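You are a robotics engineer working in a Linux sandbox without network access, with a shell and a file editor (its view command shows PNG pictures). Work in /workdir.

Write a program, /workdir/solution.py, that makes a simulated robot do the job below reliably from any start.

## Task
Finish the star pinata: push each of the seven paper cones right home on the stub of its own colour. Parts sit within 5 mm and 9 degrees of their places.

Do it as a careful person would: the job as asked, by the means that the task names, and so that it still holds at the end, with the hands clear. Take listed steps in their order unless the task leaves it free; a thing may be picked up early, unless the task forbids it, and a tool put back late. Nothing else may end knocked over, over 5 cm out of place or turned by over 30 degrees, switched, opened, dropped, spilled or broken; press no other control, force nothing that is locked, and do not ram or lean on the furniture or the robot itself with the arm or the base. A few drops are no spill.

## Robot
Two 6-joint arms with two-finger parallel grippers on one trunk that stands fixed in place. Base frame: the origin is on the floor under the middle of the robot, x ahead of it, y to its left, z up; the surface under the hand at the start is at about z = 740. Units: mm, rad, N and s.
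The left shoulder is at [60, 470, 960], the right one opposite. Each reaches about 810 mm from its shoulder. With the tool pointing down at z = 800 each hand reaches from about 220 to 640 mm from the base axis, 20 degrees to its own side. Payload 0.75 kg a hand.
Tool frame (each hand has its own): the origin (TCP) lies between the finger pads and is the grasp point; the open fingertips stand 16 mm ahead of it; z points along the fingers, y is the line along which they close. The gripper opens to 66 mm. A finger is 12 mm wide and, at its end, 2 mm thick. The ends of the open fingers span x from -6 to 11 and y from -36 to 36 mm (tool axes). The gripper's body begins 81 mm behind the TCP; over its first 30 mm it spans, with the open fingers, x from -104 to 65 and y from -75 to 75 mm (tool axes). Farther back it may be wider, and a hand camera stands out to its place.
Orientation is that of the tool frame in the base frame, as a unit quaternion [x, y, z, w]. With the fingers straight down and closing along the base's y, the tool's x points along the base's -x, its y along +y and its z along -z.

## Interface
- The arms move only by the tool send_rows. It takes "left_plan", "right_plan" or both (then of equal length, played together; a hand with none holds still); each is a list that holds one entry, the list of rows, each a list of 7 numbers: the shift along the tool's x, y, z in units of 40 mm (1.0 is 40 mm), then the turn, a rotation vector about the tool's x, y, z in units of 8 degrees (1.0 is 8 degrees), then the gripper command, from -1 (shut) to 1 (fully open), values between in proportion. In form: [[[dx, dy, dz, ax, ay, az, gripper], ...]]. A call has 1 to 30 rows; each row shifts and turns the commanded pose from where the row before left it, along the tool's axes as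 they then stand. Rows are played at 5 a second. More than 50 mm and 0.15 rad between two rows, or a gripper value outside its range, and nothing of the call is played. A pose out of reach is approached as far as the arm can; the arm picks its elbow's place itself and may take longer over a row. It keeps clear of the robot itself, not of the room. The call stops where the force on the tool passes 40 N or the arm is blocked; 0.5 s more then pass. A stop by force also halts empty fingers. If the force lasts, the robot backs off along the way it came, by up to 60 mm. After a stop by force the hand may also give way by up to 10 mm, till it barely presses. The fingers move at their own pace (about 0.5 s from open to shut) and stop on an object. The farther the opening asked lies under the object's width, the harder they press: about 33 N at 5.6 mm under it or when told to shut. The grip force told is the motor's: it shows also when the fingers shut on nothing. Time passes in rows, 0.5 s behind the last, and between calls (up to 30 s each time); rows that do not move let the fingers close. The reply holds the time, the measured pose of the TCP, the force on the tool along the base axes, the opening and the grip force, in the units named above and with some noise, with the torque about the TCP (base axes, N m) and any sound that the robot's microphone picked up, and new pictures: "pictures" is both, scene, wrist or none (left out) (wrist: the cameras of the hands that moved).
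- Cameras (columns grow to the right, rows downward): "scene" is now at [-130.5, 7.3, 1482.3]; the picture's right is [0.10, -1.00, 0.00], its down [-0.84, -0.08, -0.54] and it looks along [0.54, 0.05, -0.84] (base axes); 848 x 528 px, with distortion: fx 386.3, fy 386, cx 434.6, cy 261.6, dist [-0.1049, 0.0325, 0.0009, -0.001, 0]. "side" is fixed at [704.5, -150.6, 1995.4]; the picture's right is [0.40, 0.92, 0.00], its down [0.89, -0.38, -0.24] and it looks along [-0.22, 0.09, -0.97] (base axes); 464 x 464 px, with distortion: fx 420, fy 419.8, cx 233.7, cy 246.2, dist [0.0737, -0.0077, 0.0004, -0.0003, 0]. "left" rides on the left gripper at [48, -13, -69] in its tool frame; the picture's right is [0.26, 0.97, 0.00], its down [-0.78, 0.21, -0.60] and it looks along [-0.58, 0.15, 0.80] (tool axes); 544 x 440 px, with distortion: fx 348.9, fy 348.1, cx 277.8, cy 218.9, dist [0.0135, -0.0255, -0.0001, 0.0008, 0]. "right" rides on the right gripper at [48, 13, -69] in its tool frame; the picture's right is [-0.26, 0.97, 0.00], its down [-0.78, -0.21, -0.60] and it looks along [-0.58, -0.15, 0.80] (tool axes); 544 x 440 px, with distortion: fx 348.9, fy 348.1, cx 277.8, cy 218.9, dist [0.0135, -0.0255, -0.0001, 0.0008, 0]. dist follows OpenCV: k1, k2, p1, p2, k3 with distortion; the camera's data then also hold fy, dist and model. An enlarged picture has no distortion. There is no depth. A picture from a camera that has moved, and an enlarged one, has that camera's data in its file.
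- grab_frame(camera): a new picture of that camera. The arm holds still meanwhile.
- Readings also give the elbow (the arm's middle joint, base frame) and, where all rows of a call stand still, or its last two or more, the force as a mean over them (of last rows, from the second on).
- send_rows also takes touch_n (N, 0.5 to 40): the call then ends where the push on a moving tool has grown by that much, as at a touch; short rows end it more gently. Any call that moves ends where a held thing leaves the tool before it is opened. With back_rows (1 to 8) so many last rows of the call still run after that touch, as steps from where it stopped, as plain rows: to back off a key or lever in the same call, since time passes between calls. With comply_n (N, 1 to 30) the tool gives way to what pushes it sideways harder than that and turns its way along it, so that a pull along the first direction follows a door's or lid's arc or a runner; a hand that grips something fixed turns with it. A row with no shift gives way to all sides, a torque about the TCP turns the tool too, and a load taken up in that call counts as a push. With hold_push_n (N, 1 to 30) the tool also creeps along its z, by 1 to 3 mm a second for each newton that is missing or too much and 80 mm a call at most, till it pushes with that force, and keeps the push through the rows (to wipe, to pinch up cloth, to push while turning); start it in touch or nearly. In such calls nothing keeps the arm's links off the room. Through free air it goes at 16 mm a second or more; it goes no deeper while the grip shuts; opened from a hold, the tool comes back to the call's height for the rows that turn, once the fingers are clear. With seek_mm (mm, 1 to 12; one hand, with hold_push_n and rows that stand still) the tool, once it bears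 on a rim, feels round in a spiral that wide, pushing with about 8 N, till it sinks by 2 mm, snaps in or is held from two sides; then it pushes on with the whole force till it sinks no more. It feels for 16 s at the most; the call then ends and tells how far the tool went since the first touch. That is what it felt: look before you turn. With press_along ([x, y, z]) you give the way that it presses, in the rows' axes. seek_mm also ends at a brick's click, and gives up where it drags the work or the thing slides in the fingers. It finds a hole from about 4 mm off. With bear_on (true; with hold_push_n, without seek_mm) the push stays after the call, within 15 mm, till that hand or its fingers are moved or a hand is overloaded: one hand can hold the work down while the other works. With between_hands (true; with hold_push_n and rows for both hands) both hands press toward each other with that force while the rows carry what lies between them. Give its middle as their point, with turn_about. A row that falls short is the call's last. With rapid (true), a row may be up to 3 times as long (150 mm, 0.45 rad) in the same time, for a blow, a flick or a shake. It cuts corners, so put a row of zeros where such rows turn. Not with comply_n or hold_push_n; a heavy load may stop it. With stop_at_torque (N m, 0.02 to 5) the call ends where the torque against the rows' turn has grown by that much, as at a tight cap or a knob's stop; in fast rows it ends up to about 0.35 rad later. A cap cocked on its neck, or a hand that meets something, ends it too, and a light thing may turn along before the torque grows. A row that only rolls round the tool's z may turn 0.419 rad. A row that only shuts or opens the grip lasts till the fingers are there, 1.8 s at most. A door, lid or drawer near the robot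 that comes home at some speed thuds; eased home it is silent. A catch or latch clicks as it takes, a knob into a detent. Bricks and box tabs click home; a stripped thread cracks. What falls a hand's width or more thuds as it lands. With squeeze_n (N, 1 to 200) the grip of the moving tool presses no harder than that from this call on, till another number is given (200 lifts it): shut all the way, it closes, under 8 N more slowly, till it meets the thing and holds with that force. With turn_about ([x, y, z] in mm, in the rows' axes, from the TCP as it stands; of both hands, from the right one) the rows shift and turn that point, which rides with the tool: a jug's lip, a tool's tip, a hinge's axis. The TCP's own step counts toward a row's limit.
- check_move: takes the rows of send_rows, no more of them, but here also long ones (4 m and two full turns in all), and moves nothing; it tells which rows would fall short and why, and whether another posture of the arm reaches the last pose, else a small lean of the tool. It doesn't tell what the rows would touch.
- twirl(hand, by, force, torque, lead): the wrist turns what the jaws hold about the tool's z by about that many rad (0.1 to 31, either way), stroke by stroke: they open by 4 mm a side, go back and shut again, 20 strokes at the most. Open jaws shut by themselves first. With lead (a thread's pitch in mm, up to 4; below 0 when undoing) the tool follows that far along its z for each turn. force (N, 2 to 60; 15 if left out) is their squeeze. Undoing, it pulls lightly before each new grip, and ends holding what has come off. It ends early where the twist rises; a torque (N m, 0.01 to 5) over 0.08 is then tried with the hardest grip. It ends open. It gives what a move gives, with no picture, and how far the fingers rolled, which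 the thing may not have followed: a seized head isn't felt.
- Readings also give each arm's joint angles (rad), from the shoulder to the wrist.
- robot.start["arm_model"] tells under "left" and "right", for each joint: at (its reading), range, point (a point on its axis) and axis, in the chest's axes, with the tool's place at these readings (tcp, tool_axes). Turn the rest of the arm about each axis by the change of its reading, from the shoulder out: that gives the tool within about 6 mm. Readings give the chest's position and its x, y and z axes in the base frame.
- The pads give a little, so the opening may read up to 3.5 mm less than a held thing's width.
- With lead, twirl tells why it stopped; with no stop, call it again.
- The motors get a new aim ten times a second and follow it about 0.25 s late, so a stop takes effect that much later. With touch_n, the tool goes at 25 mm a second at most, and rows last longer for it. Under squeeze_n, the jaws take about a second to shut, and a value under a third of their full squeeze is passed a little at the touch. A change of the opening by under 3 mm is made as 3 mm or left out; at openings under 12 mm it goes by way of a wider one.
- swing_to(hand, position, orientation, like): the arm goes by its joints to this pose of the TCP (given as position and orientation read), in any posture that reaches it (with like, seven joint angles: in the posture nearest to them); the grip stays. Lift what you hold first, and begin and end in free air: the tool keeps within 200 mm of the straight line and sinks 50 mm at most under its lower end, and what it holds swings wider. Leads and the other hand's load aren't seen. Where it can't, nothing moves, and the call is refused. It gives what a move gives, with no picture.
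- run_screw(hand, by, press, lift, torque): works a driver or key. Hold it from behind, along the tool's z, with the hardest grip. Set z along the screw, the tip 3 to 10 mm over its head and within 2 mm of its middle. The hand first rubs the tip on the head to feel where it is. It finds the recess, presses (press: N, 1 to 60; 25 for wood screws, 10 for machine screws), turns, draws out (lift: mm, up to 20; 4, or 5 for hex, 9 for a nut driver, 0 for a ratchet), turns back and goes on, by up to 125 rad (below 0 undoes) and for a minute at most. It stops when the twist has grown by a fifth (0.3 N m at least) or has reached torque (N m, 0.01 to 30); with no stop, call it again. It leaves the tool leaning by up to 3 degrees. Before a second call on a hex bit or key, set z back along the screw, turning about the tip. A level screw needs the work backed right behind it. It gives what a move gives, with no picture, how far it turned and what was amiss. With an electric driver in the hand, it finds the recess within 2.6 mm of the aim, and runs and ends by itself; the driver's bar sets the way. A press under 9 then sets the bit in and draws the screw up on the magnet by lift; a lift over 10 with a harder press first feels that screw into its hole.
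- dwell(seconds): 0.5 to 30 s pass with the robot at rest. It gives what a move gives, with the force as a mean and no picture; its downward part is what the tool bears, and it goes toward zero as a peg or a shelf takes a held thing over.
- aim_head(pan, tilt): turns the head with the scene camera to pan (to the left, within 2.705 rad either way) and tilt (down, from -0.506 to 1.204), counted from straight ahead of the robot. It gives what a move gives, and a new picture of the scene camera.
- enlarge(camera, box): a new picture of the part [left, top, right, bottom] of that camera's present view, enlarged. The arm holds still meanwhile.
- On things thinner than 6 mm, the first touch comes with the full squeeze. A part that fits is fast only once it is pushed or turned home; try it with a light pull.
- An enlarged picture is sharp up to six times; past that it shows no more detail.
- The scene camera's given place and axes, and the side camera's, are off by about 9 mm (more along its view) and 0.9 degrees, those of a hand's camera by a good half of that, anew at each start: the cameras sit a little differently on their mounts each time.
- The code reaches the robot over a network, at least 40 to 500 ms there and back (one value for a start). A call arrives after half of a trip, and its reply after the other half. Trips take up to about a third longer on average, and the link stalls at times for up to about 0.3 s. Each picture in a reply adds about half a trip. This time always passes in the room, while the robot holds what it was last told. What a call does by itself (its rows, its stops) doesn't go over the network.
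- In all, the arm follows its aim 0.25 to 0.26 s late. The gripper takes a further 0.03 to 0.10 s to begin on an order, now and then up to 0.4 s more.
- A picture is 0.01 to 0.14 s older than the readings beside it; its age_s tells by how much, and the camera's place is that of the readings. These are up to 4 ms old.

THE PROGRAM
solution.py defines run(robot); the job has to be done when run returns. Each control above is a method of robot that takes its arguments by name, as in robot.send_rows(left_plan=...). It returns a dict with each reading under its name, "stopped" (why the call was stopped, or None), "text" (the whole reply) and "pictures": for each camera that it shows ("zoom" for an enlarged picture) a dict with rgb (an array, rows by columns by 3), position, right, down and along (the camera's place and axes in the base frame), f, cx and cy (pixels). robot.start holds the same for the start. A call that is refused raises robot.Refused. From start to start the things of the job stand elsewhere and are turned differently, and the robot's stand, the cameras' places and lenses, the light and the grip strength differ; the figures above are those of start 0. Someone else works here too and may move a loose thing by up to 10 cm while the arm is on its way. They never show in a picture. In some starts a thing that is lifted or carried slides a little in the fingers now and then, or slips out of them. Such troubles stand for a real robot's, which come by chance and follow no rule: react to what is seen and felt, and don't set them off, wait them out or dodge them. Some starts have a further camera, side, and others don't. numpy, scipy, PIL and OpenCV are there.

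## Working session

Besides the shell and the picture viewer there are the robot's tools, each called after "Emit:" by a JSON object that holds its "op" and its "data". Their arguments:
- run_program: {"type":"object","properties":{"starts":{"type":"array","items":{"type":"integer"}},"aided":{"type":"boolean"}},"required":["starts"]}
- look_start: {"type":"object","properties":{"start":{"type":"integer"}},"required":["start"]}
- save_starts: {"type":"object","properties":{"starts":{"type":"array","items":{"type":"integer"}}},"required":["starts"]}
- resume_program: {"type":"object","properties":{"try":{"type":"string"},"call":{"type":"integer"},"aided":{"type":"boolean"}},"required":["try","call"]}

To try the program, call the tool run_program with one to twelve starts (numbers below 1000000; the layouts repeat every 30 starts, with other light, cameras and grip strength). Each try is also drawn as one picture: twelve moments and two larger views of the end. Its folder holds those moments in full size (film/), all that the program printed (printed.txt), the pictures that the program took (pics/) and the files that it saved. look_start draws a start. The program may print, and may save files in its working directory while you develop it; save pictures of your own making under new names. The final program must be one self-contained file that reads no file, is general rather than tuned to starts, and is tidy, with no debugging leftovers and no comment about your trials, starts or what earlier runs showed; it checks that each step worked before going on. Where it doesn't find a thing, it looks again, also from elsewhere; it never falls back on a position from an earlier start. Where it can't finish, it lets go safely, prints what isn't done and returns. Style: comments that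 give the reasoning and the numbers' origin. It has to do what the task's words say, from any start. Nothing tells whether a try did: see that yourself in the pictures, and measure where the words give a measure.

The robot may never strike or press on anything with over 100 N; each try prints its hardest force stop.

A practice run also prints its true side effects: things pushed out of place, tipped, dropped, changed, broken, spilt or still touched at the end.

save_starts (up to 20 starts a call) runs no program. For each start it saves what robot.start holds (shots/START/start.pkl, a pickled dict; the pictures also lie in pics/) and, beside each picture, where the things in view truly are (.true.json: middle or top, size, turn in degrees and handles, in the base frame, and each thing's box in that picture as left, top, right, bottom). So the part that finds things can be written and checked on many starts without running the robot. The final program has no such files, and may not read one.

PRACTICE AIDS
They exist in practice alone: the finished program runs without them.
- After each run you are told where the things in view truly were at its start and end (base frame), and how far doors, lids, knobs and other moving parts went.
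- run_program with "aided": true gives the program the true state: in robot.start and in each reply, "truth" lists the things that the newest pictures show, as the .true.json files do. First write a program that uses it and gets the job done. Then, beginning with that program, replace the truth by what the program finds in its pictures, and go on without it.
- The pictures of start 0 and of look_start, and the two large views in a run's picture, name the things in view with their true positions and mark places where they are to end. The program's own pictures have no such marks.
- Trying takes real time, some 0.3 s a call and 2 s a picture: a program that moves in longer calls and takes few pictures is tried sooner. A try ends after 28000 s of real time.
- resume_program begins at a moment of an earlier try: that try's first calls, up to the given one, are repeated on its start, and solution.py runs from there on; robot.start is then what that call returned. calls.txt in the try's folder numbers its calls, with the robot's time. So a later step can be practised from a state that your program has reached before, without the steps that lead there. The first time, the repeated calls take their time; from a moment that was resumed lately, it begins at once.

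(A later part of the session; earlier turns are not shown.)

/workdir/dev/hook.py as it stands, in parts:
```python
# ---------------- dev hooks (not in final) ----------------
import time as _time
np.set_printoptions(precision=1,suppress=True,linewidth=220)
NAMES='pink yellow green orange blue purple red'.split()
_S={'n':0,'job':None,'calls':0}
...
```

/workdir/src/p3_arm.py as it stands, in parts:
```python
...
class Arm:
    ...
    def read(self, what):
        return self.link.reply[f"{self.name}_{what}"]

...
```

```bash
cd /workdir && cat src/p4_plan.py
```

```text
# ------------------------------------------------------------------------------------------------
# Room to move. Arms and things are strings of beads: rows of x, y, z and radius.
# ------------------------------------------------------------------------------------------------
# One finger (y counts from its pad), then the gripper's rail, its two cameras and its motor.
FINGER_BEADS = np.array([[3.5, 1, 10, 7], [3.5, 4, -5, 9], [3.5, 6, -22, 13], [-6.5, 9, -42, 12],
                         [13.5, 9, -42, 12], [-12.5, 11, -64, 13], [19.5, 11, -64, 13]])
GRIPPER_BEADS = np.array([[0, y, -100, 31] for y in (-54, -18, 18, 54)] + [
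    [-79, 0, -107, 28], [-45, 0, -120, 20], [53, -10, -77, 17], [53, 10, -77, 17],
    [0, 0, -140, 35], [0, 0, -175, 34], [0, 0, -200, 36]])
CONE_BEADS = np.array([[0, 0, s, r] for s, r in
                       ((11, 24), (32, 21), (55, 16), (75, 11), (93, 8), (112, 12))])
CORE_BEAD = np.array([[0, 0, 0, 70]])
STUB_BEAD = np.array([[0, 0, 86, 19]])
FOOT_BEADS = np.array([[*about(2, k * 45 * DEG)[:2, 0] * 48, -108, 20] for k in range(8)])
BASE_BEADS = np.array([[60, y, 880, 70] for y in (-470, 470)])
LEVERS = np.array([450, 450, 400, 150, 200, 120])       # the length that each joint swings
# The gap at a cone's mouth that the head lets pass. A side cone that is home sinks by 4 degrees
# about the lower edge of its mouth, which leaves 1.7 mm; the head's measure is good to 2 mm.
HOME = 4.2
DECK_EDGE, DECK_TOP = 178.0, 833.0      # the platform that the arms are mounted on


def placed(frame, beads):
    points = carry(frame, beads[:, :3])
    return np.concatenate([points, np.broadcast_to(beads[:, 3:], points.shape[:-1] + (1,))], -1)


def held_beads(arm):
    return None if arm.held is None else placed(arm.held, CONE_BEADS)


def arm_beads(arm, joints, opening, load=None):
    """`load` are the beads of a held thing, in the tool's frame."""
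    elbow, wrist, hand = arm.frames(joints)
    finger = FINGER_BEADS + [0, opening / 2, 0, 0]
    beads = [finger, finger * [1, -1, 1, 1], GRIPPER_BEADS] + ([] if load is None else [load])
    shoulder = arm.shoulder[:3, 3]
    limbs = np.stack([shoulder + (elbow - shoulder) * k for k in (0.6, 0.8)]
                     + [elbow + (wrist - elbow) * k / 6 for k in range(6)], -2)
    limbs = np.concatenate([limbs, np.full(limbs.shape[:-1] + (1,), 42.0)], -1)
    return np.concatenate([placed(hand, np.vstack(beads)), limbs], -2)


class Room:
    """What has to be kept clear of."""

    def __init__(self, beads, leaflet):
        self.beads = np.vstack([BASE_BEADS] + beads)
        self.leaflet = leaflet

    def clearance(self, beads):
        """The least gap between each string of beads and all but the table (mm)."""
        points, radii = beads[..., :3], beads[..., 3]
        x, y, z = np.moveaxis(points, -1, 0)
        others = cdist(points.reshape(-1, 3), self.beads[:, :3]) - self.beads[:, 3]
        gaps = [others.min(1).reshape(radii.shape), np.maximum(x - DECK_EDGE, z - DECK_TOP),
                np.maximum(740 - np.abs(y), z - 1000)]      # other furniture stands at the sides
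        if self.leaflet is not None:
            box, half = self.leaflet
            outside = np.maximum(np.abs((points - box[:3, 3]) @ box[:3, :3]) - half, 0)
            gaps.append(np.linalg.norm(outside, axis=-1))
        return (np.min(gaps, 0) - radii).min(-1)


def over_table(beads):
    return (beads[..., 2] - beads[..., 3]).min(-1) - TABLE


class Layout:
    """Where the things are believed to be."""

    def __init__(self, ball=None, loose=(), seated=(), leaflet=None):
        self.ball = ball
        self.loose = dict(loose)         # cones on the table
        self.seated = dict(seated)       # cones on the ball, each in its stub's frame
        self.leaflet = leaflet

    def copy(self, ball=None):
        return Layout(self.ball if ball is None else ball, self.loose, self.seated, self.leaflet)

    def cone(self, colour):
        if colour in self.seated:
            return self.ball @ stub_frame(colour) @ self.seated[colour]
        return self.loose[colour]

    def pending(self):
        """The cones that are still to be put on or to be pushed home."""
        return [colour for colour in ORDER if colour in self.loose
                or colour in self.seated and self.seated[colour][2, 3] > SEAT + HOME]

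    def point_solids(self, spare=None):
        return cone_solids(*(self.cone(colour) for colour in self.seated if colour != spare))

    def star_beads(self, spare=None):
        """The ball with its cones, in its own frame; without the stub that a hand works at."""
        beads = [FOOT_BEADS] + ([CORE_BEAD] if spare is None else [])
        for colour in ORDER:
            if colour != spare:
                beads.append(placed(stub_frame(colour), STUB_BEAD) if colour not in self.seated else
                             placed(stub_frame(colour) @ self.seated[colour], CONE_BEADS))
        return np.vstack(beads)

    def room(self, cone=None, stub=None, star=True, more=()):
        """All things but the loose cone or the stub that a hand works at."""
        beads = [placed(c, CONE_BEADS) for colour, c in self.loose.items() if colour != cone]
        if star and self.ball is not None:
            beads.append(placed(self.ball, self.star_beads(stub)))
        return Room(beads + list(more), self.leaflet)


def reach_left(joints):
    """How far a posture is from the joints' limits and from a straight elbow, in mm's worth."""
    # The shoulder's limit bounds the reach over the table, so it is used almost to the end.
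    spare = np.minimum(joints - LOWEST, HIGHEST - joints) * [100, 160, 100, 100, 100, 100] - [5, 0, 5, 5, 5, 5]
    return np.min([spare.min(-1),
                   60 * (joints[..., 2] - CRANK - 0.25), 100 * (2.05 - np.abs(joints[..., 4]))], 0)


def rate(arm, hands, room, opening=OPEN, load=None):
    """Marks ways of moving, each a series of nearby poses, in both postures of the wrist.

    A pose's mark is its clearance or the reach left, whichever is less. Fine work is also kept
    away from a straight wrist, where small moves spin the forearm. Gives joints and marks.
    """
    joints = arm.postures(hands)
    marks = np.minimum(reach_left(joints), 100 * (np.abs(joints[..., 4]) - 0.1))
    marks[..., 1:][np.abs(np.diff(joints, axis=-2)).max(-1) > 0.7] = -99
    worth = np.minimum.accumulate(marks, -1) > 0
    marks[worth] = np.minimum(marks[worth], room.clearance(arm_beads(arm, joints[worth], opening, load)))
    return joints, marks


def route(arm, goal, room):
    """Corners of a short and roomy way for the joints, from where they are to a goal."""
    start, dice = arm.goal, np.random.default_rng(0)
    best = (np.inf, None)
    for attempt in range(400):
        # Corners lie near the straight way, with the shoulder raised; later ones stray farther.
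        corners = start + np.sort(dice.uniform(-0.3, 1.3, 2)).clip(0, 1)[:, None] * (goal - start)
        if attempt:
            spread = np.array([0.2, 0.1, 0.25, 0.4, 0.4, 0.4]) * min(attempt / 60, 2)
            corners += dice.normal(size=(2, 6)) * spread
            corners[:, 1] -= dice.uniform(0, 0.6)
            if reach_left(corners).min() < 0 or np.abs(corners[:, 4]).min() < 0.25:
                continue
        corners = past_straight_wrist([start, *corners, goal] if attempt else [start, goal])
        path = np.vstack([np.linspace(a, b, int(np.linalg.norm((b - a) * LEVERS) / 15) + 2)
                          for a, b in zip(corners, corners[1:])])
        gone = np.r_[0, np.cumsum(np.linalg.norm(np.diff(path, axis=0) * LEVERS, axis=1))]
        beads = arm_beads(arm, path, arm.read("finger_gap"), held_beads(arm))
        gaps = np.minimum(room.clearance(beads), over_table(beads))
        # On its way an arm trails by up to 20 mm. Only near the ends may there be less room.
        wanted = np.minimum(np.minimum(gaps[0] + gone / 5, gaps[-1] + (gone[-1] - gone) / 5) - 3, 35)
        if not attempt and (gaps > wanted).all():
            return corners[1:]
        cost = gone[-1] + (np.maximum(40 - gaps, 0) ** 2).sum() / 2
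        if (gaps > np.minimum(wanted, 15) - 3).all() and cost < best[0]:
            best = (cost, corners[1:])
        if attempt >= 50 and best[1]:
            break
    if best[1] is None:
        raise Trouble(f"there is no free way for the {arm.name} arm")
    return best[1]


# ------------------------------------------------------------------------------------------------
# Plans. A hand on a round thing is `frame @ grip`: the frame is the thing's, spun about its axis,
# and the hand leans in from the frame's -x side.
# ------------------------------------------------------------------------------------------------
def grip_at(place, slant, depth):
    """The fingers' middle plane (x = 3.5 in the tool's frame) through a place on the axis."""
    return along(place) @ pose(about(1, np.pi - slant * DEG)) @ pose(place=[-3.5, 0, -depth])


# On a cone's collar. At 47 degrees the tassel just clears the gripper's body and the hand's camera
# the table, and that camera looks past the cone's mouth at the stub. Over a lying cone the body
# needs 10 degrees more; the other slants serve only to lay it down in a better place.
CONE_GRIP = grip_at(16, 47, 4)
FAR_GRIP = grip_at(50, 62, 4)               # reaches 30 mm farther, to fetch a cone nearer
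LYING_GRIPS = [grip_at(16, slant, 4) for slant in (57, 80, 100, 120, 138)]
BALL_GRIPS = [grip_at(91, lean, 0) for lean in (10, 25, 40, 55, 70)]  # the fingertips just over the rosette
APPROACH = np.array([-55.0, 0.0, 30.0])     # from here the hand's camera sees the place of the grip
LIFT = 150.0                                # a lifted cone clears the standing ones
STAND_OFF = 128.0                           # along a stub: its tip is in view, 27 mm from the cone
SLIDE_STEPS = 12                            # a ball's path has so many for the slide, then for the turn
GOOD, LEAST = 14.0, 3.0                     # marks that are wanted, and that will do at need

Plan = namedtuple("Plan", "mark arm frame grip joints")


def spun(frame, degrees):
    return frame @ pose(about(2, np.asarray(degrees) * DEG))


def drawn_back(frame, share):
    return frame @ pose(place=share * APPROACH)


def best_plan(arm, frames, grip, joints, marks):
    """Of ways that have room enough, the one with the least twisted wrist."""
    worst = marks.min(-1)
    liking = (np.minimum(worst, 24) + np.minimum(reach_left(joints).min(-1), 50) / 10
              - np.abs(joints[..., 0, 3]) - np.abs(joints[..., 0, 5]) / 2)
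    wrist, way = np.unravel_index(np.argmax(np.where(worst > LEAST, liking + 99, worst)), worst.shape)
    return Plan(worst[wrist, way], arm, frames[way], grip, joints[wrist, way, 0])


def grips_for(cone):
    """The ways to hold a loose cone; with the first one it can be put on."""
    return [CONE_GRIP, FAR_GRIP] if upright(cone) else LYING_GRIPS


def plan_take(arm, layout, colour, grip):
    """How to take a cone from the table and lift it; the same way serves to put it down."""
    cone = layout.loose[colour]
    if upright(cone):
        frames = spun(cone, np.arange(0, 360, 10))
    else:
        frames = with_y_toward(cone, np.cross(UP, cone[:3, 2]))[None]
    ways = ([drawn_back(frames, share) for share in (1, 0.5)]
            + [shifted(frames, share * LIFT * UP) for share in (0, 0.33, 0.67, 1)])
    return best_plan(arm, frames, grip, *rate(arm, np.stack(ways, 1) @ grip, layout.room(cone=colour),
                                              load=placed(inv(grip), CONE_BEADS)))


def plan_any_take(arms, layout, colour):
    return max((plan_take(arm, layout, colour, grip) for grip in grips_for(layout.loose[colour]) for arm in arms),
               key=lambda plan: min(plan.mark, GOOD))


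def plan_leave(arm, layout, colour, grip, standing, spots):
    """Where to put down a held cone so that it is easy to take again, or None."""
    layout, shoulder = layout.copy(), arm.shoulder[:2, 3]
    others = [cone[:2, 3] for other, cone in layout.loose.items() if other != colour]
    # 450 mm from the shoulder is the middle of the arm's range; the star's points reach out 190 mm.
    cost = (np.abs(np.linalg.norm(spots - shoulder, axis=1) - 450) / 3
            + np.maximum(330 - np.linalg.norm(spots - layout.ball[:2, 3], axis=1), 0)
            + np.maximum(150 - cdist(spots, np.reshape(others, (-1, 2))), 0).sum(1))
    plans = []
    for spot in spots[np.argsort(cost)[:120:3]]:
        toward = np.arctan2(*(shoulder - spot)[::-1])
        for heading in [None] if standing else toward + np.array([0, -35, 35, -70, 70]) * DEG:
            layout.loose[colour] = cone = resting_cone(spot, heading)
            if cdist((cone @ along(90))[None, :2, 3], spots).min() < 20:       # its tip, too, is over the table
                plan = plan_take(arm, layout, colour, grip)
                again = plan_take(arm, layout, colour, grips_for(cone)[0])
                plans.append(plan._replace(mark=min(plan.mark, again.mark)))
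                if plans[-1].mark >= GOOD + 5:
                    return plans[-1]
    return max((plan for plan in plans if plan.mark >= LEAST), key=lambda plan: plan.mark, default=None)


def plan_shift(arms, layout, spots):
    """A cone that lies awkwardly, or is in such a one's way, and how to take it; or (None, None)."""
    def mark(colour, without):
        rest = {other: cone for other, cone in layout.loose.items() if other != without}
        return plan_any_take(arms, Layout(loose=rest, leaflet=layout.leaflet), colour).mark

    awkward = [colour for colour, cone in layout.loose.items()
               if max(plan_take(arm, layout, colour, grips_for(cone)[0]).mark for arm in arms) < LEAST]
    in_the_way = [colour for colour in layout.loose if any(
        other != colour and min(mark(other, colour), GOOD) > mark(other, None) + 3 for other in awkward)]
    for colour in awkward + in_the_way:
        take = plan_any_take(arms, layout, colour)
        if take.mark >= LEAST and plan_leave(take.arm, layout, colour, take.grip, upright(layout.loose[colour]), spots):
            return colour, take
    return None, None


def plan_put(arm, layout, colour, grip=CONE_GRIP):
    """How to push a cone on its stub and leave it there. The frame is that of the seat."""
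    spins = np.arange(0, 360, 10) if colour == TOP else np.arange(-70, 71, 10)
    frames = spun(layout.ball @ stub_frame(colour) @ along(SEAT), spins)
    ways = ([frames @ along(share * (STAND_OFF - SEAT)) for share in (1, 0.5, 0)]
            + [drawn_back(frames, share) for share in (0.5, 1)])
    return best_plan(arm, frames, grip, *rate(arm, np.stack(ways, 1) @ grip, layout.room(colour, colour)))


def plan_cone(arms, layout, colour):
    """The best way to take a cone that also lets it be put on, or None."""
    plans = []
    for arm in arms:
        if colour in layout.seated:
            plans.append(plan_put(arm, layout, colour))
        elif distance(layout.loose[colour], arm.shoulder) < 840:
            put = plan_put(arm, layout, colour, grips_for(layout.loose[colour])[0])
            if put.mark >= LEAST:
                take = plan_take(arm, layout, colour, put.grip)
                plans.append(take._replace(mark=min(take.mark, put.mark)))
    return max((plan for plan in plans if plan.mark >= LEAST), key=lambda plan: plan.mark, default=None)


def next_cone(arms, layout):
    """The first cone in the leaflet's order that has room enough, else the one that has most."""
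    pending = layout.pending()
    best = (None, None)
    for colour in pending:
        if colour == TOP and len(pending) > 1:
            continue
        plan = plan_cone(arms, layout, colour)
        if plan and plan.mark >= GOOD:
            return colour, plan
        if plan and (best[1] is None or plan.mark > best[1].mark):
            best = (colour, plan)
    return best


def plan_look(arm, point, room, near):
    """Joints, close to the given ones, from which the hand's camera sees a point from a safe way off."""
    # The fingers hide the lower half of the picture, and a held cone all but its top quarter.
    angle, spans = (20, (240, 290, 340)) if arm.held is None else (11, (290, 340))
    sight = about(1, -angle * DEG) @ UP
    hands = np.array([
        pose(about(2, heading * DEG) @ about(1, (180 - lean) * DEG), point)
        @ pose(place=-arm.mount[:3, 3] - span * sight)
        for heading, lean, span in product(range(0, 360, 15), (0, 15, 30, 45), spans)])
    joints, marks = rate(arm, hands[:, None], room, load=held_beads(arm))
    joints, marks = joints.reshape(-1, 6), marks.ravel()
    # In passing, a wrist that is nearly straight does no harm, so only clearance has to be ample.
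    gaps = room.clearance(arm_beads(arm, joints, OPEN, held_beads(arm)))
    liking = np.minimum(gaps, 55) + np.minimum(marks, 15) - np.linalg.norm((joints - near) * LEVERS, axis=1) / 12
    if marks.max() < LEAST:
        raise Trouble(f"the {arm.name} arm cannot look at {point.round()}")
    return joints[np.argmax(np.where(marks >= LEAST, liking, -np.inf))]


def turn_to(start, end):
    return wrap(yaw_of(end) - yaw_of(start))


def ball_there(ball, target):
    return distance(ball, target) < 12 and abs(turn_to(ball, target)) < 5 * DEG


def plan_stroke(arms, layout, spots, target):
    """A move that brings the ball nearer to a target, as a plan and the ball's poses; or None."""
    ball, stubs = layout.ball, [TOP]
    # The top stub is in reach up to 750 mm from a shoulder, a side stub 85 mm farther.
    if min(distance(ball, arm.shoulder) for arm in arms) > 740:
        way = unit((target - ball)[:3, 3] + 1e-6)
        leads = {colour: (ball @ stub_frame(colour))[:3, 2] @ way for colour in RING if colour not in layout.seated}
        stubs += [colour for colour in sorted(leads, key=leads.get, reverse=True) if leads[colour] > 0.2]
    return next(filter(None, (stroke_by(stub, arms, layout, spots, target) for stub in stubs)), None)


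def stroke_by(stub, arms, layout, spots, target):
    """The best move of the ball with a hand on this stub, or None.

    The ball is too heavy to be lifted, so it is slid and then turned. By its top stub it slides
    upright only along the line on which the fingers close; any other way it pivots between them
    and tips. By a side stub it can only be drawn the way that stub points.
    """
    ball, around, on_top = layout.ball, layout.room(star=False), stub == TOP
    frames = spun(ball @ stub_frame(stub), np.arange(0, 360, 10) if on_top else np.arange(-60, 61, 15))
    way = (target - ball)[:2, 3] * (distance(ball, target) > 12)
    headings = np.arctan2(*frames[:, 1::-1, 1 if on_top else 2].T)
    headings += np.clip(wrap(2 * (np.arctan2(*way[::-1]) - headings)) / 2, -10 * DEG, 10 * DEG)
    lines = about(2, headings)[:, None, :2, 0]
    slid, turned = np.clip(np.linspace(0, 2, 2 * SLIDE_STEPS + 1) - [[0], [1]], 0, 1)
    places = ball[:2, 3] + lines * (lines @ way)[..., None] * slid[:, None]
    yaws = yaw_of(ball) + on_top * turned * turn_to(ball, target)
    paths = ball_pose(places[..., 0], places[..., 1], yaws)
    gaps = around.clearance(placed(paths, layout.star_beads()))
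    on_table = cdist(places.reshape(-1, 2), np.vstack([spots, ball[:2, 3]])).min(1) < 25
    free = (gaps > min(GOOD, gaps[0, 0] - 1)) & on_table.reshape(gaps.shape)
    left = np.linalg.norm(places - target[:2, 3], axis=-1) + 30 * np.abs(yaws - yaws[-1])

    carried = paths @ (inv(ball) @ frames)[:, None]
    ways = np.concatenate([drawn_back(frames, 1)[:, None], drawn_back(frames, 0.5)[:, None], carried], 1)
    best = (left[0, 0] - 2, None)
    for arm, grip in product(arms, BALL_GRIPS):
        joints, marks = rate(arm, ways @ grip, around)
        # Wherever the stroke ends, the hand has to be able to draw back.
        leaving = rate(arm, drawn_back(carried, 1) @ grip, around)[1]
        marks[..., 2:] = np.minimum(marks[..., 2:], leaving) * free
        # The hand turns with the star, so it has to be clear of it only until it holds it.
        marks[..., :3] = np.minimum(marks[..., :3], rate(arm, ways[:, :3] @ grip, layout.room(stub=stub))[1] + 5)
        marks = np.minimum.accumulate(marks, -1)[..., 2:]
        costs = np.where(marks > 8, left + np.maximum(30 - marks, 0) / 20, np.inf)
        wrist, spin, end = np.unravel_index(np.argmin(costs), costs.shape)
        if costs[wrist, spin, end] < best[0]:
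            plan = Plan(marks[wrist, spin, end], arm, frames[spin], grip, joints[wrist, spin, 0])
            best = (costs[wrist, spin, end], (plan, paths[spin, :end + 1]))
    return best[1]


def arrives(arms, layout, spots, target):
    """Whether five strokes bring the ball to a target."""
    for _ in range(5):
        stroke = plan_stroke(arms, layout, spots, target)
        if stroke is None:
            break
        layout = layout.copy(stroke[1][-1])
        if ball_there(layout.ball, target):
            break
    return ball_there(layout.ball, target)


def worth(arms, layout, thorough):
    """What the cones are worth that can be put on, one after another, with the ball left as it is.

    A thorough count also gives a little for cones that can at least be taken up.
    """
    layout, total = layout.copy(), 0.0
    while True:
        colour, plan = next_cone(arms, layout)
        if plan is None:
            break
        total += 10 + 2 * min(plan.mark, GOOD + 3) + min(plan.mark, 24) / 2
        layout.loose.pop(colour, None)
        layout.seated[colour] = along(SEAT)
    if thorough:
        marks = np.array([plan_any_take(arms, layout, colour).mark for colour in layout.loose])
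        total += np.minimum(marks[marks >= LEAST], GOOD + 3).sum()
    return total


def plan_ball(arms, layout, spots, thorough):
    """A pose for the ball that is worth the move, or None.

    Cones sit loosely on their stubs, so the ball is best handled early and seldom.
    """
    here = layout.ball[:2, 3]
    feet = np.array([cone[:2, 3] for cone in layout.loose.values()]).reshape(-1, 2)
    around = layout.room(star=False)
    # Both arms reach best 370 mm ahead of the middle; the star's points reach out 190 mm.
    cost = np.linalg.norm(spots - [370, 0], axis=1) + np.maximum(190 - cdist(spots, feet), 0).sum(1)
    count, spacing = (18, 65) if thorough else (6, 45)
    places, tried = [here], [here]
    for spot in spots[np.argsort(cost)]:
        if len(places) < count and len(tried) < 3 * count and cdist([spot], tried).min() > spacing:
            target = ball_pose(*spot, yaw_of(layout.ball))
            if around.clearance(placed(target, layout.star_beads())) > GOOD + 4:
                tried.append(spot)
                if arrives(arms, layout, spots, target):
                    places.append(spot)
    staying = worth(arms, layout, thorough)
    options = []
    for place, yaw in product(places, np.arange(0, 360, 15) * DEG):
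        target = ball_pose(*place, yaw)
        effort = abs(turn_to(layout.ball, target)) + 3 * (place is not here)
        if staying and not thorough:
            effort += 5 + 2 * len(layout.seated)
        options.append((worth(arms, layout.copy(target), thorough) - effort - staying, target))
    for gain, target in sorted(options, key=lambda option: -option[0])[:20]:
        if gain > 0 and not ball_there(layout.ball, target) and arrives(arms, layout, spots, target):
            return target
    return None


def table_spots(feet):
    """A grid of places that are surely on the table: among these feet, or a little behind them."""
    borders = ConvexHull(np.vstack([feet, feet + [120, 0]])).equations
    grid = np.mgrid[290:800:20.0, -560:561:20.0].reshape(2, -1).T
    # The ball's foot is 30 mm wider all round than a cone.
    return grid[((grid - [30, 0]) @ borders[:, :2].T + borders[:, 2]).max(1) < 0]
```

```bash
cd /workdir && cat src/p5_job.py
```

```text
# ------------------------------------------------------------------------------------------------
# The job
# ------------------------------------------------------------------------------------------------
CONE_SQUEEZE = 12.0      # a cone cracks at about 20 N
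BALL_SQUEEZE = 200.0     # all that the gripper has
BALL_EASE = 13.0         # aimed this much higher, the hand takes half of the ball's 13 N
STEPS = 45               # seven cones and a few moves of the ball, with ample room for mishaps


class Job:
    def __init__(self, robot):
        self.link = Link(robot)
        self.arms = [Arm(self.link, name) for name in ("left", "right")]
        self.layout = Layout()
        self.level = pose()          # what sets the head camera's given pose right
        self.feet = []               # places where things have been seen to stand
        self.spots = None            # places known to be on the table
        self.carried = None          # the colour in a hand, the cone as it rested, and the grip
        self.target = None           # where the ball is being brought
        self.strokes = 0             # made toward that target
        self.ball_placed = False     # the ball has been placed for the next cone
        self.searches = 0

    # -- Moving through free air ---------------------------------------------------------------

    def go(self, arm, joints):
        others = [arm_beads(other, other.joints, OPEN, held_beads(other)) for other in self.arms if other is not arm]
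        arm.follow(route(arm, joints, self.layout.room(more=others)))

    def withdraw(self, arm):
        """Lets go of all but a cone that is being carried, and gets out from among the things."""
        if arm.held is not None and arm.read("finger_gap") < 8:
            print(f"The {self.carried.colour} cone has slipped out.")
            arm.held = self.carried = None
        if arm.held is None and arm.opening < OPEN:
            arm.grip(OPEN)
        if arm.way_out is not None:
            way_out, arm.way_out = arm.way_out, None
            arm.line([way_out])

    def park(self):
        """Both hands go high up at the sides, where they hide nothing from the head."""
        for arm in self.arms:
            self.withdraw(arm)
            if np.abs(arm.goal - arm.rest).max() > 0.05:
                self.go(arm, arm.rest)
            if not arm.aligned and arm.held is None:
                arm.align()

    # -- Looking with the head -----------------------------------------------------------------

    def zoom(self, wide, point, half):
        """An enlarged view of so many mm above and below a point."""
        half = np.minimum(half * wide.scale(point) * np.array([1.6, 1.0]), wide.size / 2 - 1)
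        middle = np.clip(wide.project(point), half, wide.size - 1 - half)
        box = np.round(np.r_[middle - half, middle + half]).astype(int).tolist()
        picture = self.link.call("enlarge", camera="scene", box=box)["pictures"]["zoom"]
        return View(picture, self.level @ given_camera(picture))

    def wide_view(self):
        picture = self.link.picture("scene")
        return View(picture, self.level @ given_camera(picture))

    def survey_ball(self, wide):
        """The ball's pose and a close view of it."""
        guess, _ = search_ball(wide)
        close = self.zoom(wide, guess[:3, 3] + 20 * UP, 165)
        known = self.layout.copy(guess)
        first = self.layout.ball is None
        doubt = [15, 15, 9, 0.7, 0.7, 8] if first else [15, 15, 0.5, 0.2, 0.2, 8]
        ball, share = guess, 0
        for search in (14, 4):
            known.ball, share = fit_outline(close, ball_shape(known.seated), guess, doubt, search,
                                            close.cover(known.point_solids()), "self", known.ball)
        log("ball", share)
        if share < 0.25:
            raise Trouble("the head does not find the ball")
        ball = known.ball
        if first:
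            # The ball stands upright at a known height: that tells the camera's tilt and height.
            tilt = turn(np.cross(ball[:3, 2], UP))
            self.level = pose(tilt, wide.eye - tilt @ wide.eye)
            self.level[2, 3] += BALL_Z - (self.level @ ball)[2, 3]
            ball = self.level @ ball
        return ball_pose(*ball[:2, 3], yaw_of(ball)), close.within(inv(self.level)) if first else close

    def survey_cone(self, wide, colour, layout):
        """A loose cone's pose, or None."""
        solids = ball_solids(layout.ball) + layout.point_solids()
        tried = []
        for _, guess in search_cone(wide, colour, wide.cover(solids, 4)):
            middle = (guess @ along(55))[:3, 3]
            if all(np.linalg.norm(wide.project(middle) - pixel) > 25 for pixel in tried):
                tried.append(wide.project(middle))
                close = self.zoom(wide, middle, 100)
                cone = find_cone(close, colour, close.cover(solids, 3))
                if cone is not None:
                    return cone
        # A cone that cannot be made out behind the ball is taken to be where it was last seen.
        cone = self.layout.loose.get(colour)
        if cone is not None:
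            axis = wide.project(carry(cone, np.outer(np.arange(0, 100, 5), UP)))
            if wide.lookup(wide.cover(solids, 10), axis).mean() > 0.3:
                return cone
        return None

    def survey(self):
        self.park()
        old, wide = self.layout, self.wide_view()
        ball, close = self.survey_ball(wide)
        wide = wide if old.ball is not None else wide.within(inv(self.level))
        new = Layout(ball, leaflet=old.leaflet or search_leaflet(wide, wide.cover(ball_solids(ball), 4)))
        colours = [colour for colour in ORDER if not self.carried or colour != self.carried.colour]
        # Only what is on top can stand in front of a cone on the ball.
        top = cone_solids(ball @ along(SEAT)) if TOP in old.seated else [round_solid(ball, STUB_PROFILE)]
        measured = []
        for colour in colours:
            if old.ball is not None and colour not in old.loose:
                may_be, cone = find_seated(close, ball, colour, close.cover([] if colour == TOP else top))
                if cone is not None:
                    new.seated[colour] = cone
                    measured.append(colour)
                elif may_be and colour in old.seated:
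                    new.seated[colour] = old.seated[colour]
        for colour in colours:
            cone = None if colour in measured else self.survey_cone(wide, colour, new)
            if cone is not None:
                new.loose[colour] = cone
                new.seated.pop(colour, None)
        for arm in self.arms:
            arm.review(old.ball is None or distance(old.ball, ball) + 100 * abs(turn_to(old.ball, ball)) < 7)
        self.layout = new
        self.feet += [cone[:2, 3] for cone in new.loose.values()] + [ball[:2, 3] + [-40, y] for y in (-40, 40)]
        self.spots = table_spots(np.array(self.feet))

    # -- Looking with a hand -------------------------------------------------------------------

    def hidden_from(self, arm, view, spare=None, star=None):
        solids = finger_solids(arm.hand, arm.read("finger_gap")) + (star or self.layout).point_solids(spare)
        if arm.held is not None:
            solids += cone_solids(arm.hand @ arm.held)
        return view.cover(solids, 1)

    def see_ball(self, arm, view, guess, doubt, start=None):
        """The ball as the hand's camera shows it, or None. `doubt` is in mm."""
        ball, share = guess if start is None else start, 0
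        turns = [0.25 * doubt, 0.25 * doubt, 0.4 * doubt]
        for search in (1.5 * doubt, 3):
            hidden = self.hidden_from(arm, view, star=self.layout.copy(ball))
            ball, share = fit_outline(view, ball_shape(self.layout.seated), guess, [doubt] * 3 + turns,
                                      search, hidden, "self", ball)
        log("see_ball", arm, view, guess, ball, share, hidden)
        return ball if share > 0.3 else None

    def see_cone(self, arm, view, colour, guess, doubt):
        """A loose or seated cone as the hand's camera shows it, or None."""
        cone, share = fit_outline(view, cone_shape(colour, colour in self.layout.seated), guess,
                                  [doubt] * 3 + [0.3 * doubt] * 3, 1.5 * doubt,
                                  self.hidden_from(arm, view, colour), self.layout.ball)
        log("see_cone", arm, view, guess, cone, share, colour)
        return with_y_toward(cone, guess[:3, 1]) if share > 0.4 else None

    def see_held(self, arm, on_stub=False):
        """Measures how the cone sits in the fingers, where it may slide and pivot. Gives the view."""
        view = arm.look()
        if arm.read("finger_gap") < 8:
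            raise Trouble(f"the {arm.name} hand is empty")
        own = view.within(arm.hand @ arm.held)
        shape = cone_shape(self.carried.colour, on_stub)
        cone, share = max((fit_outline(own, shape, pose(), [5, 1.5, 5, 2, 10, 1], search) for search in (4, 8, 16)),
                          key=lambda fit: fit[1])
        log("see_held", arm, view, cone, share, self.carried.colour)
        if share < 0.3:
            self.carried = self.carried._replace(grip=None)
            raise Trouble("the cone cannot be made out in the fingers")
        arm.held = with_y_toward(arm.held @ cone, [0, 1, 0])
        return view

    def look_ahead(self, arm, colour, known, near):
        """Looks at a cone, or at the ball, from a safe way off: is it still there?

        Gives the thing's pose as the arm sees it.
        """
        point = (known @ along(30))[:3, 3]
        self.go(arm, plan_look(arm, point, self.layout.room(), near))
        view = arm.look() if arm.held is None else self.see_held(arm)
        seen = self.see_cone(arm, view, colour, known, 9) if colour else self.see_ball(arm, view, known, 9)
        if seen is None:
            raise Trouble(f"the {f'{colour} cone' if colour else 'ball'} is not where it was")
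        if not colour:
            seen = arm.learn(seen, known)
        if distance(seen, known) > 15:
            raise Trouble(f"the {f'{colour} cone' if colour else 'ball'} has moved")
        return seen

    def calibrate(self, arm):
        """Three views of the ball, with the wrist turned differently, tell an arm's errors."""
        ball = self.layout.ball
        for roll, pitch in ((0, 1.0), (0.9, 0.7), (-0.9, 0.7)):
            near = np.r_[np.arctan2(*(ball[:2, 3] - arm.shoulder[:2, 3])[::-1]), 0, 1.5, roll, pitch, -roll / 2]
            self.go(arm, plan_look(arm, ball[:3, 3], self.layout.room(), near))
            view = arm.look()
            seen = self.see_ball(arm, view, ball, 20, None if arm.sightings else search_ball(view)[0])
            if seen is not None:
                arm.learn(seen, ball)
        if len(arm.sightings) < 2:
            raise Trouble(f"the {arm.name} hand does not find the ball")

    def search(self, missing):
        """The head does not see these cones: the hands look over the table, from place to place."""
        self.searches += 1
        ball = self.layout.ball[:3, 3]
        points = [ball + [120, 0, -100], ball + [0, 100, -100], ball + [0, -100, -100]]
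        for point in points + [np.array([x, y, TABLE]) for y in (200, 450, -450, -200) for x in (300, 550)]:
            arm = self.arms[int(point[1] < 0)]
            for other in self.arms:
                if other is not arm:
                    self.go(other, other.rest)
            near = np.r_[np.arctan2(*(point[:2] - arm.shoulder[:2, 3])[::-1]), 0, 1.5, 0, 1.2, 0]
            self.go(arm, plan_look(arm, point, self.layout.room(), near))
            view = arm.look()
            hidden = self.hidden_from(arm, view) | view.cover(ball_solids(self.layout.ball), 4)
            for colour in missing:
                cone = find_cone(view, colour, hidden)
                if cone is not None:
                    self.layout.loose[colour] = cone
                    return

    # -- Handling ------------------------------------------------------------------------------

    def reach(self, plan, colour):
        """Brings the open fingers round a cone or, with no colour, a stub.

        Gives the plan's frame as the hand has seen it.
        """
        arm = plan.arm
        known = plan.frame if colour else self.layout.ball
        spin = pose() if colour else inv(known) @ plan.frame
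        if colour in self.layout.seated:
            ball = self.look_ahead(arm, None, self.layout.ball, plan.joints)
            seen = with_y_toward(self.layout.copy(ball).cone(colour), plan.frame[:3, 1])
        else:
            seen = self.look_ahead(arm, colour, known, plan.joints)
        self.go(arm, nearest(arm.postures(drawn_back(seen @ spin, 1) @ plan.grip), plan.joints))
        for share, doubt in ((1, 7), (0.45, 3)):
            arm.settle(drawn_back(seen @ spin, share) @ plan.grip, 3)
            view = arm.look()
            closer = self.see_cone(arm, view, colour, seen, doubt) if colour else self.see_ball(arm, view, seen, doubt)
            if closer is None or distance(closer, seen) > 2 * doubt + 4:
                raise Trouble(f"the {f'{colour} cone' if colour else 'ball'} is no longer before the hand")
            seen = closer
            arm.way_out = drawn_back(seen @ spin, 1) @ plan.grip
        arm.settle(seen @ spin @ plan.grip, 1.6, 6)
        if distance(arm.hand, seen @ spin @ plan.grip) > 5:
            raise Trouble(f"the {arm.name} arm falls short")
        return seen @ spin

    def grasp(self, plan, colour):
        arm, cone = plan.arm, self.layout.cone(colour)
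        frame = self.reach(plan, colour)
        gap = arm.grip(0, squeeze_n=CONE_SQUEEZE)
        if not 18 < gap < 50:
            raise Trouble(f"the fingers have closed to {gap} mm, not on the {colour} cone")
        arm.held = inv(plan.grip)
        self.carried = Carried(colour, cone, plan.grip)
        self.layout.loose.pop(colour, None)
        self.layout.seated.pop(colour, None)
        return frame

    def take(self, plan, colour):
        arm = plan.arm
        arm.way_out = shifted(self.grasp(plan, colour), LIFT * UP) @ plan.grip
        self.withdraw(arm)
        self.see_held(arm)

    def put_down(self, arm):
        colour, cone, grip = self.carried
        grip = inv(arm.held) if grip is None else grip
        plan = plan_leave(arm, self.layout, colour, grip, upright(cone), self.spots)
        if plan is None:
            raise Trouble(f"there is no room to put down the {colour} cone")
        above = shifted(plan.frame, LIFT * UP) @ grip
        self.go(arm, nearest(arm.postures(above), plan.joints))
        self.see_held(arm)
        # However it sits in the fingers, the cone comes down until its lowest point is on the table.
        lowest = np.vstack(cone_solids(plan.frame @ grip @ arm.held))[:, 2].min()
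        frame = shifted(plan.frame, max(TABLE - lowest, -2) * UP)
        arm.way_out = above
        arm.settle(shifted(frame, 12 * UP) @ grip, 3)
        arm.line([shifted(frame, -2 * UP) @ grip], 3)
        arm.way_out = drawn_back(frame, 1) @ grip
        arm.held = self.carried = None
        self.withdraw(arm)
        self.layout.loose[colour] = plan.frame

    def put_on(self, plan):
        """Slides the carried cone on its stub. The plan's frame is that of the seat."""
        arm, colour = plan.arm, self.carried.colour
        seat = inv(self.layout.ball) @ plan.frame

        def hand_at(place):
            return ball @ seat @ along(place - SEAT) @ inv(arm.held)

        ball = self.look_ahead(arm, None, self.layout.ball, plan.joints)
        self.go(arm, nearest(arm.postures(hand_at(STAND_OFF)), plan.joints))
        for place, doubt in ((STAND_OFF, 4), (STUB_TIP + 13, 2.5)):
            arm.settle(hand_at(place), 2.5, 6)
            closer = self.see_ball(arm, self.see_held(arm), ball, doubt)
            ball = ball if closer is None else closer
            arm.way_out = hand_at(STAND_OFF)
        if closer is None:
            raise Trouble(f"the {colour} stub is not before the cone")
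        arm.creep(hand_at(STUB_TIP - 5), -(ball @ seat)[:3, 2], 7)
        self.push_home(arm, ball, seat)

    def push_home(self, arm, ball, seat):
        """Pushes the carried cone along its stub until it is seen on the rosette, and lets go.

        A cone slides on with hardly any force and the ball gives way to some 7 N. The arm yields
        by 1.3 mm for each newton, so a push is aimed only a few mm beyond the seat.
        """
        colour = self.carried.colour
        for beyond in (3, 5.5, 8, None):
            closer = self.see_ball(arm, self.see_held(arm, True), ball, 2)
            ball = ball if closer is None else closer
            frame = ball @ seat
            cone = inv(frame) @ arm.hand @ arm.held
            log("push", arm, colour, cone)
            gap, askew = cone[2, 3], angle_between(cone[:3, 2], UP)
            if askew > 9 * DEG or np.linalg.norm(cone[:2, 3]) > 5 or beyond is None and gap > 3:
                raise Trouble(f"the {colour} cone has caught on its stub")
            if gap < 1.3 or beyond is None:
                break
            place = arm.hand[:3, 3] - frame[:3, :3] @ (cone[:3, 3] + beyond * UP)
            arm.creep(pose(arm.frames(arm.goal)[2][:3, :3], place), -frame[:3, 2], 4 + beyond)
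        arm.way_out = drawn_back(frame, 1) @ inv(arm.held)
        arm.held = self.carried = None
        self.layout.seated[colour] = along(SEAT)
        self.withdraw(arm)

    def push_again(self, plan, colour):
        arm, rest = plan.arm, self.layout.seated[colour]
        seat = inv(self.layout.ball) @ plan.frame
        frame = self.grasp(plan, colour)
        try:
            self.push_home(arm, frame @ along(SEAT - rest[2, 3]) @ inv(seat), seat)
        except Trouble:
            arm.held = self.carried = None
            self.layout.seated[colour] = rest
            raise

    def move_ball(self, plan, path):
        """Takes the ball by a stub, and slides and turns it along a path."""
        arm = plan.arm
        frame = self.reach(plan, None)
        gap = arm.grip(0, squeeze_n=BALL_SQUEEZE)
        if not 24 < gap < 38:
            raise Trouble(f"the fingers have closed to {gap} mm, not on the stub")
        hands = frame @ inv(plan.frame) @ path @ inv(path[0]) @ plan.frame @ plan.grip
        slide, rest = np.split(shifted(hands, BALL_EASE * UP), [SLIDE_STEPS + 1])
        try:
            if distance(slide[0], slide[-1]) > 1:
                # The soft arm has to be led ahead of the ball, and is then eased back to it.
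                arm.line(slide, 6)
                log("carry", arm)
                way = unit((slide[-1] - slide[0])[:3, 3])
                lag = np.clip((slide[-1] - arm.hand)[:3, 3] @ way, 0, 30)
                arm.line([shifted(slide[-1], lag * way), slide[-1]], 4)
                log("carry", arm)
            arm.line([slide[-1], *rest, hands[-1]], 6)
            log("carry", arm)
        finally:
            reached = int(np.argmin(np.linalg.norm(twist(hands, arm.hand) * [1, 1, 1, 100, 100, 100], axis=1)))
            self.layout.ball = path[reached]
            arm.way_out = drawn_back(arm.hand @ inv(plan.grip), 1) @ plan.grip
        self.withdraw(arm)

    # -- Deciding ------------------------------------------------------------------------------

    def deliver(self, arm):
        """Puts on the carried cone or, if that cannot be done as it is held, puts it down."""
        colour, _, grip = self.carried
        if grip is CONE_GRIP or grip is LYING_GRIPS[0]:
            slid = twist(inv(grip), arm.held)
            plan = plan_put(arm, self.layout, colour, inv(arm.held))
            if plan.mark > 0 and np.linalg.norm(slid[:3]) < 10 and np.linalg.norm(slid[3:]) < 15 * DEG:
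                self.put_on(plan)
                self.ball_placed = False
                return
        self.put_down(arm)

    def missing(self):
        present = [*self.layout.loose, *self.layout.seated, *(self.carried[:1] if self.carried else ())]
        return [colour for colour in ORDER if colour not in present]

    def step(self):
        """Does the next thing. Tells whether there was any."""
        for arm in self.arms:
            if arm.held is not None:
                self.deliver(arm)
                return True
        if self.missing() and self.searches < 3:
            self.search(self.missing())
        if not self.layout.pending():
            return False
        for arm in self.arms:
            if len(arm.sightings) < 2:
                self.calibrate(arm)
                return True
        arms, layout = self.arms, self.layout
        if self.bring_ball():
            return True
        colour, plan = next_cone(arms, layout)
        if TOP not in layout.seated and (plan is None or not self.ball_placed and (plan.mark < GOOD or not layout.seated)):
            if self.aim_ball(False):
                return True
        if plan is not None:
            log("plan", colour, plan)
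            if colour in layout.seated:
                self.push_again(plan, colour)
            else:
                self.take(plan, colour)
                self.deliver(plan.arm)
            return True
        colour, plan = plan_shift(arms, layout, self.spots)
        if plan is not None:
            self.take(plan, colour)
            self.put_down(plan.arm)
            return True
        return TOP not in layout.seated and self.aim_ball(True)

    def aim_ball(self, thorough):
        """Chooses a better pose for the ball and sets out for it. Tells whether there was one."""
        self.target, self.strokes = plan_ball(self.arms, self.layout, self.spots, thorough), 0
        return self.bring_ball()

    def bring_ball(self):
        """Moves the ball toward its target. Tells whether there was a move to make."""
        arms, layout, target = self.arms, self.layout, self.target
        stroke = None
        if target is not None and self.strokes < 8 and not ball_there(layout.ball, target):
            near = self.strokes and distance(layout.ball, target) < 40 and abs(turn_to(layout.ball, target)) < 15 * DEG
            if not near or worth(arms, layout, True) < worth(arms, layout.copy(target), True) - 8:
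                stroke = plan_stroke(arms, layout, self.spots, target)
        if stroke is None:
            self.target = None
            return False
        log("stroke", self.target, *stroke)
        self.strokes += 1
        self.ball_placed = True
        self.move_ball(*stroke)
        return True

    def prepare(self):
        """Parks the arms, finds how the hands' cameras are mounted, and turns the head to the table."""
        self.park()
        for arm in self.arms:
            pictures = [self.link.robot.start["pictures"][arm.name], self.link.picture(arm.name)]
            arm.mount = shifted(arm.mount, search_camera_shift(pictures, arm.mount))
        self.link.call("aim_head", pan=-0.05, tilt=0.78)


Carried = namedtuple("Carried", "colour cone grip")


def run(robot):
    job = Job(robot)
    job.prepare()
    for _ in range(STEPS):
        try:
            job.survey()
            if not job.step():
                break
        except Trouble as trouble:
            print(f"Trouble: {trouble}.")
    undone = [colour for colour in ORDER if colour not in job.layout.seated or colour in job.layout.pending()]
    print(f"Not done: the {', '.join(undone)} cone(s)." if undone else "All seven cones are home.")
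```

```bash
cd /workdir && python3 - <<'E'
s=open('dev/hook.py').read()
s=s.replace("import time as _time\n","""import time as _time, builtins as _bi
def print(*a):
    with open('log.txt','a') as f:_bi.print(*a,file=f)
    t=str(a[0])
    if t.startswith(('Trouble','ABORT','Not done','All seven','The ','real')):_bi.print('c%d'%_S['calls'],*[str(x)[:90] for x in a])
""")
open('dev/hook.py','w').write(s)
E
ls runs | tail -3; ls runs/021* | head -20; cat dev/refit.py dev/ed.py dev/mont.py dev/ev.py
```

```text
021_start6
021_start8
021_start9
runs/021_start0:
calls.txt
film
film.png
fits.pkl
pics
printed.txt
solution.py
v019_ball.jpg
v021_ball.jpg
v023_ball.jpg
v036_ball.jpg
v038_ball.jpg
v040_ball.jpg
v053_ball.jpg
v059_ball.jpg
v062_ball.jpg
v087_ball.jpg
v092_ball.jpg
v095_ball.jpg
import sys,pickle,json,glob
exec(open('/workdir/src/p1_base.py').read()+open('/workdir/src/p2_see.py').read())
np.set_printoptions(precision=1,suppress=True,linewidth=200)
def loadpic(f):
    p=json.load(open(f.replace('.png','.json')));p['rgb']=cv2.imread(f)[:,:,::-1].copy();return p
def draw(view,shape,body,hidden=None,ball=None,text=''):
    im=np.ascontiguousarray(view.rgb[:,:,::-1]).astype(np.uint8)
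    P,N,o,f,n=match_outline(view,shape,body,4,hidden,ball)
    for u,ok,oo,nn in zip(view.project(P),f,o,n):
        cv2.circle(im,tuple(int(x) for x in np.round(u)),1,(255,255,255) if ok and abs(oo)<2.5*nn else (255,255,0),-1)
    cv2.putText(im,text,(3,im.shape[0]-8),0,.6,(0,255,0),2)
    return im
OUT={'cone':CONE_OUTLINE,'mouth':MOUTH_OUTLINE,'stub':STUB_OUTLINE,'ros':ROSETTE_OUTLINE}
def fits(run):
    pics={}
    for f in glob.glob(f'/workdir/runs/{run}/pics/*.png'):
        pics[float(cv2.imread(f)[:,:,::-1][::7,::7].sum(dtype=np.float64))]=f
    out=[]
    for F in pickle.load(open(f'/workdir/runs/{run}/fits.pkl','rb')):
        if F['key'] not in pics:continue
        F['file']=pics[F['key']];F['shape']=[(f,c,OUT[o]) for f,c,o in F['shape']];out.append(F)
    return out
def view_of(F):
    return View(dict(rgb=cv2.imread(F['file'])[:,:,::-1].copy(),f=F['focal'][0],fy=F['focal'][1],cx=F['middle'][0],cy=F['middle'][1],dist=F['dist']),F['camera'])
def hid_of(F):return None if F['hidden'] is None else cv2.imdecode(F['hidden'],0)
def redo(F,**k):
    G={**F,**k};return fit_outline(view_of(G),G['shape'],G['guess'],G['doubt'],G['search'],hid_of(G),G['ball'],G['start'])
def sheet(ims,cols,w=480,out='/tmp/m.jpg'):
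    ims=[cv2.resize(i,(w,int(i.shape[0]*w/i.shape[1])),interpolation=cv2.INTER_AREA) for i in ims];h=max(i.shape[0] for i in ims)
    ims=[np.pad(i,((0,h-i.shape[0]),(0,0),(0,0))) for i in ims]
    while len(ims)%cols:ims.append(ims[0]*0)
    cv2.imwrite(out,np.vstack([np.hstack(ims[i:i+cols]) for i in range(0,len(ims),cols)]))
def sub(f,a,b):
    f='/workdir/src/'+f;s=open(f).read();assert s.count(a)==1,(f,s.count(a),a);open(f,'w').write(s.replace(a,b))
def cut(f,a,z,b):
    "replace from a up to (not including) z"
    f='/workdir/src/'+f;s=open(f).read();assert s.count(a)==1,(f,s.count(a),a);i=s.index(a);j=s.index(z,i+1) if z else len(s);open(f,'w').write(s[:i]+b+s[j:])
P1,P2,P3,P4,P5='p1_base.py','p2_see.py','p3_arm.py','p4_plan.py','p5_job.py'
import sys,cv2,numpy as np
out,cols,w=sys.argv[1],int(sys.argv[2]),int(sys.argv[3])
ims=[]
for f in sys.argv[4:]:
    im=cv2.imread(f)
    im=cv2.resize(im,(w,int(im.shape[0]*w/im.shape[1])),interpolation=cv2.INTER_AREA)
    cv2.putText(im,f.split('/')[-1][:-4],(3,14),0,0.45,(255,255,255),1);ims.append(im)
rows=[]
for i in range(0,len(ims),cols):
    g=ims[i:i+cols];h=max(x.shape[0] for x in g)
    r=np.zeros((h,w*cols,3),np.uint8)
    for k,x in enumerate(g): r[:x.shape[0],k*w:(k+1)*w]=x
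    rows.append(r)
cv2.imwrite(out,np.vstack(rows))
# evaluate find_edges variants on stored fits
import os;os.environ['OMP_NUM_THREADS']='1'
exec(open('/workdir/dev/refit.py').read())
cv2.setNumThreads(1)
from multiprocessing import Pool
def kind(F):
    if len(F['shape'])>3:return 'ball'+('S' if F['who']=='survey_ball' else 'H')
    if F['who']=='see_cone':return 'cone'
    if F['doubt'][1]==1.5:return 'held'
    if F['doubt'][2]==12 and F['doubt'][0]==1:return 'seat'
    return 'find'
def load(runs):
    A=[]
    for r in runs:
        seen={}
        for F in fits(r):
            F['run']=r;F['kind']=k=kind(F);key=(F['call'],k,F['shape'][0][1])
            if k in('cone','held') and len(F['shape'])==1 and k=='cone':F['shape']=cone_shape(F['shape'][0][1])
            if key not in seen or F['out'][1]>seen[key]['out'][1] or k.startswith('ball'):seen[key]=F
        A+=[F for F in seen.values() if F['out'][1]>.3]
    return A
def one(n):
    F=A[n];rng=np.random.default_rng(n);v=view_of(F);hid=hid_of(F)
    fit=lambda g,s,st=None:fit_outline(v,F['shape'],g,F['doubt'],s,hid,F['ball'],st)
    body,share=fit(F['guess'],F['search'],F['start'])
    search=max(F['search'],6);ball=F['ball']
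    P,N,o,f,nz=match_outline(v,F['shape'],body,3,hid,body if isinstance(ball,str) else ball)
    rms=np.median(np.abs(o[f])/nz[f]) if f.any() else 9
    # convergence from a start that is off
    d=unit(np.cross(body[:3,3]-v.eye,rng.normal(size=3)))
    b2,s2=fit(F['guess'],search,shifted(body,.6*search*d))
    # false: the thing is not there
    g=shifted(body,rng.uniform(50,90)*d);b3,s3=fit(g,search)
    if distance(b3,body)<20:s3=0
    return share,rms,distance(b2,body),s3,distance(body,F["out"][0]),body,b3
def ev(name):
    with Pool(2) as p:R=p.map(one,range(len(A)),chunksize=4)
    M=np.array([r[:5] for r in R]);print(name)
    for k in ('cone','held','seat','find','ballH','ballS'):
        m=M[[F['kind']==k for F in A]]
        if len(m):print(f"  {k:5s} n{len(m):3d} share min {m[:,0].min():.2f} p10 {np.percentile(m[:,0],10):.2f} med {np.median(m[:,0]):.2f} | res {m[:,1].mean():.2f} | conv>1mm {(m[:,2]>1).sum()} >3mm {(m[:,2]>3).sum()} | false max {np.sort(m[:,3])[-3:].round(2).tolist()} | moved p50 {np.median(m[:,4]):.1f} max {m[:,4].max():.1f}")
    return R
```

```bash
cd /workdir && grep -n -B6 -A1 "not come to the posture" runs/021_start5/printed.txt | cut -c1-220 | head -60; echo; head -c 1500 runs/021_start5/calls.txt
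```

```text
335-c712 t1154 push red [ 5.   0.1 21.8] [-3.8  0.8] lag [ -0.1   1.3 -14.5] F [5.1, -10.5, 4.4] true [-7.2  6.2 21.4] 8
336-Trouble: the red cone has caught on its stub.
337-c716 t1162 ball 0.8663967611336032
338-c716 t1162 SURVEY ball [371.2 -86.1] -30.4 loose  seated ye[0.4 0.7 2. ][2.5 0.3] gr[0.  0.4 2.2][4.6 0.9] or[ 0.1 -0.   3. ][4.5 0.5] pi[ 0.4 -0.6  2.5][2.3 1.2] pu[ 0.2 -0.4  1.6][ 4.1 -2. ] bl[-0.  -0.3  2.4][ 4. 
339-    true ball [370. -87.] -31 ye [3.9 1.5 2.1] 72 gr [3.9 1.1 2. ] 72 or [4.1 2.  2.6] 72 pi [4.  0.6 2.3] 72 pu [4.3 0.2 2.9] 72 bl [4.1 0.1 2.5] 72
340-c720 t1173 see_held red 0.97 [2.1 0.6 1.4] [ -1.3 -16.3  -0.2] gap 43.0
341:Trouble: the left arm has not come to the posture that was planned.
342-c732 t1198 ball 0.86

1 4.7 s send_rows
2 5.6 s swing_to
3 9.2 s send_rows
4 10.1 s swing_to
5 10.3 s grab_frame
6 10.8 s grab_frame
7 12.4 s aim_head
8 12.7 s grab_frame
9 13.8 s enlarge
10 14.3 s enlarge
11 14.9 s enlarge
12 15.4 s enlarge
13 15.9 s enlarge
14 16.4 s enlarge
15 16.9 s enlarge
16 17.4 s enlarge
17 17.9 s grab_frame
18 23.1 s send_rows
19 24.1 s send_rows
20 28.1 s send_rows
21 29.0 s send_rows
22 32.3 s send_rows
23 33.2 s send_rows
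24 38.9 s send_rows
25 39.1 s grab_frame
26 40.1 s enlarge
27 40.6 s enlarge
28 41.2 s enlarge
29 41.8 s enlarge
30 42.4 s enlarge
31 42.8 s enlarge
32 43.4 s enlarge
33 44.0 s enlarge
34 44.4 s grab_frame
35 48.1 s send_rows
36 49.0 s send_rows
37 52.0 s send_rows
38 52.9 s send_rows
39 56.1 s send_rows
40 57.0 s send_rows
41 61.1 s send_rows
42 61.3 s grab_frame
43 62.4 s enlarge
44 63.0 s enlarge
45 63.6 s enlarge
46 64.2 s enlarge
47 64.7 s enlarge
48 65.2 s enlarge
49 65.7 s enlarge
50 66.1 s enlarge
51 66.5 s grab_frame
52 75.2 s send_rows
53 76.1 s send_rows
54 78.0 s send_rows
55 78.9 s send_rows
56 79.8 s send_rows
57 80.7 s send_rows
58 81.7 s send_rows
59 83.5 s send_rows
60 84.4 s send_rows
61 86.3 s send_rows
62 87.2 s send_rows
63 88.9 s send_rows
64 95.0 s send_rows
65 95.2 s grab_frame
66 97.7 s send_rows
67 97.8 s grab_frame
68 101.9 s send_rows
69 102.1 s grab_frame
70 103.9 s send_rows
71 106.0 s send_rows
72 110.1 s send_rows
73 110.3 s grab_frame
74 111.1 s enlarge
75 111.5 s enlarge
76 111.9 s enlarge
77 112.4 s enlarge
78 112.8 
```

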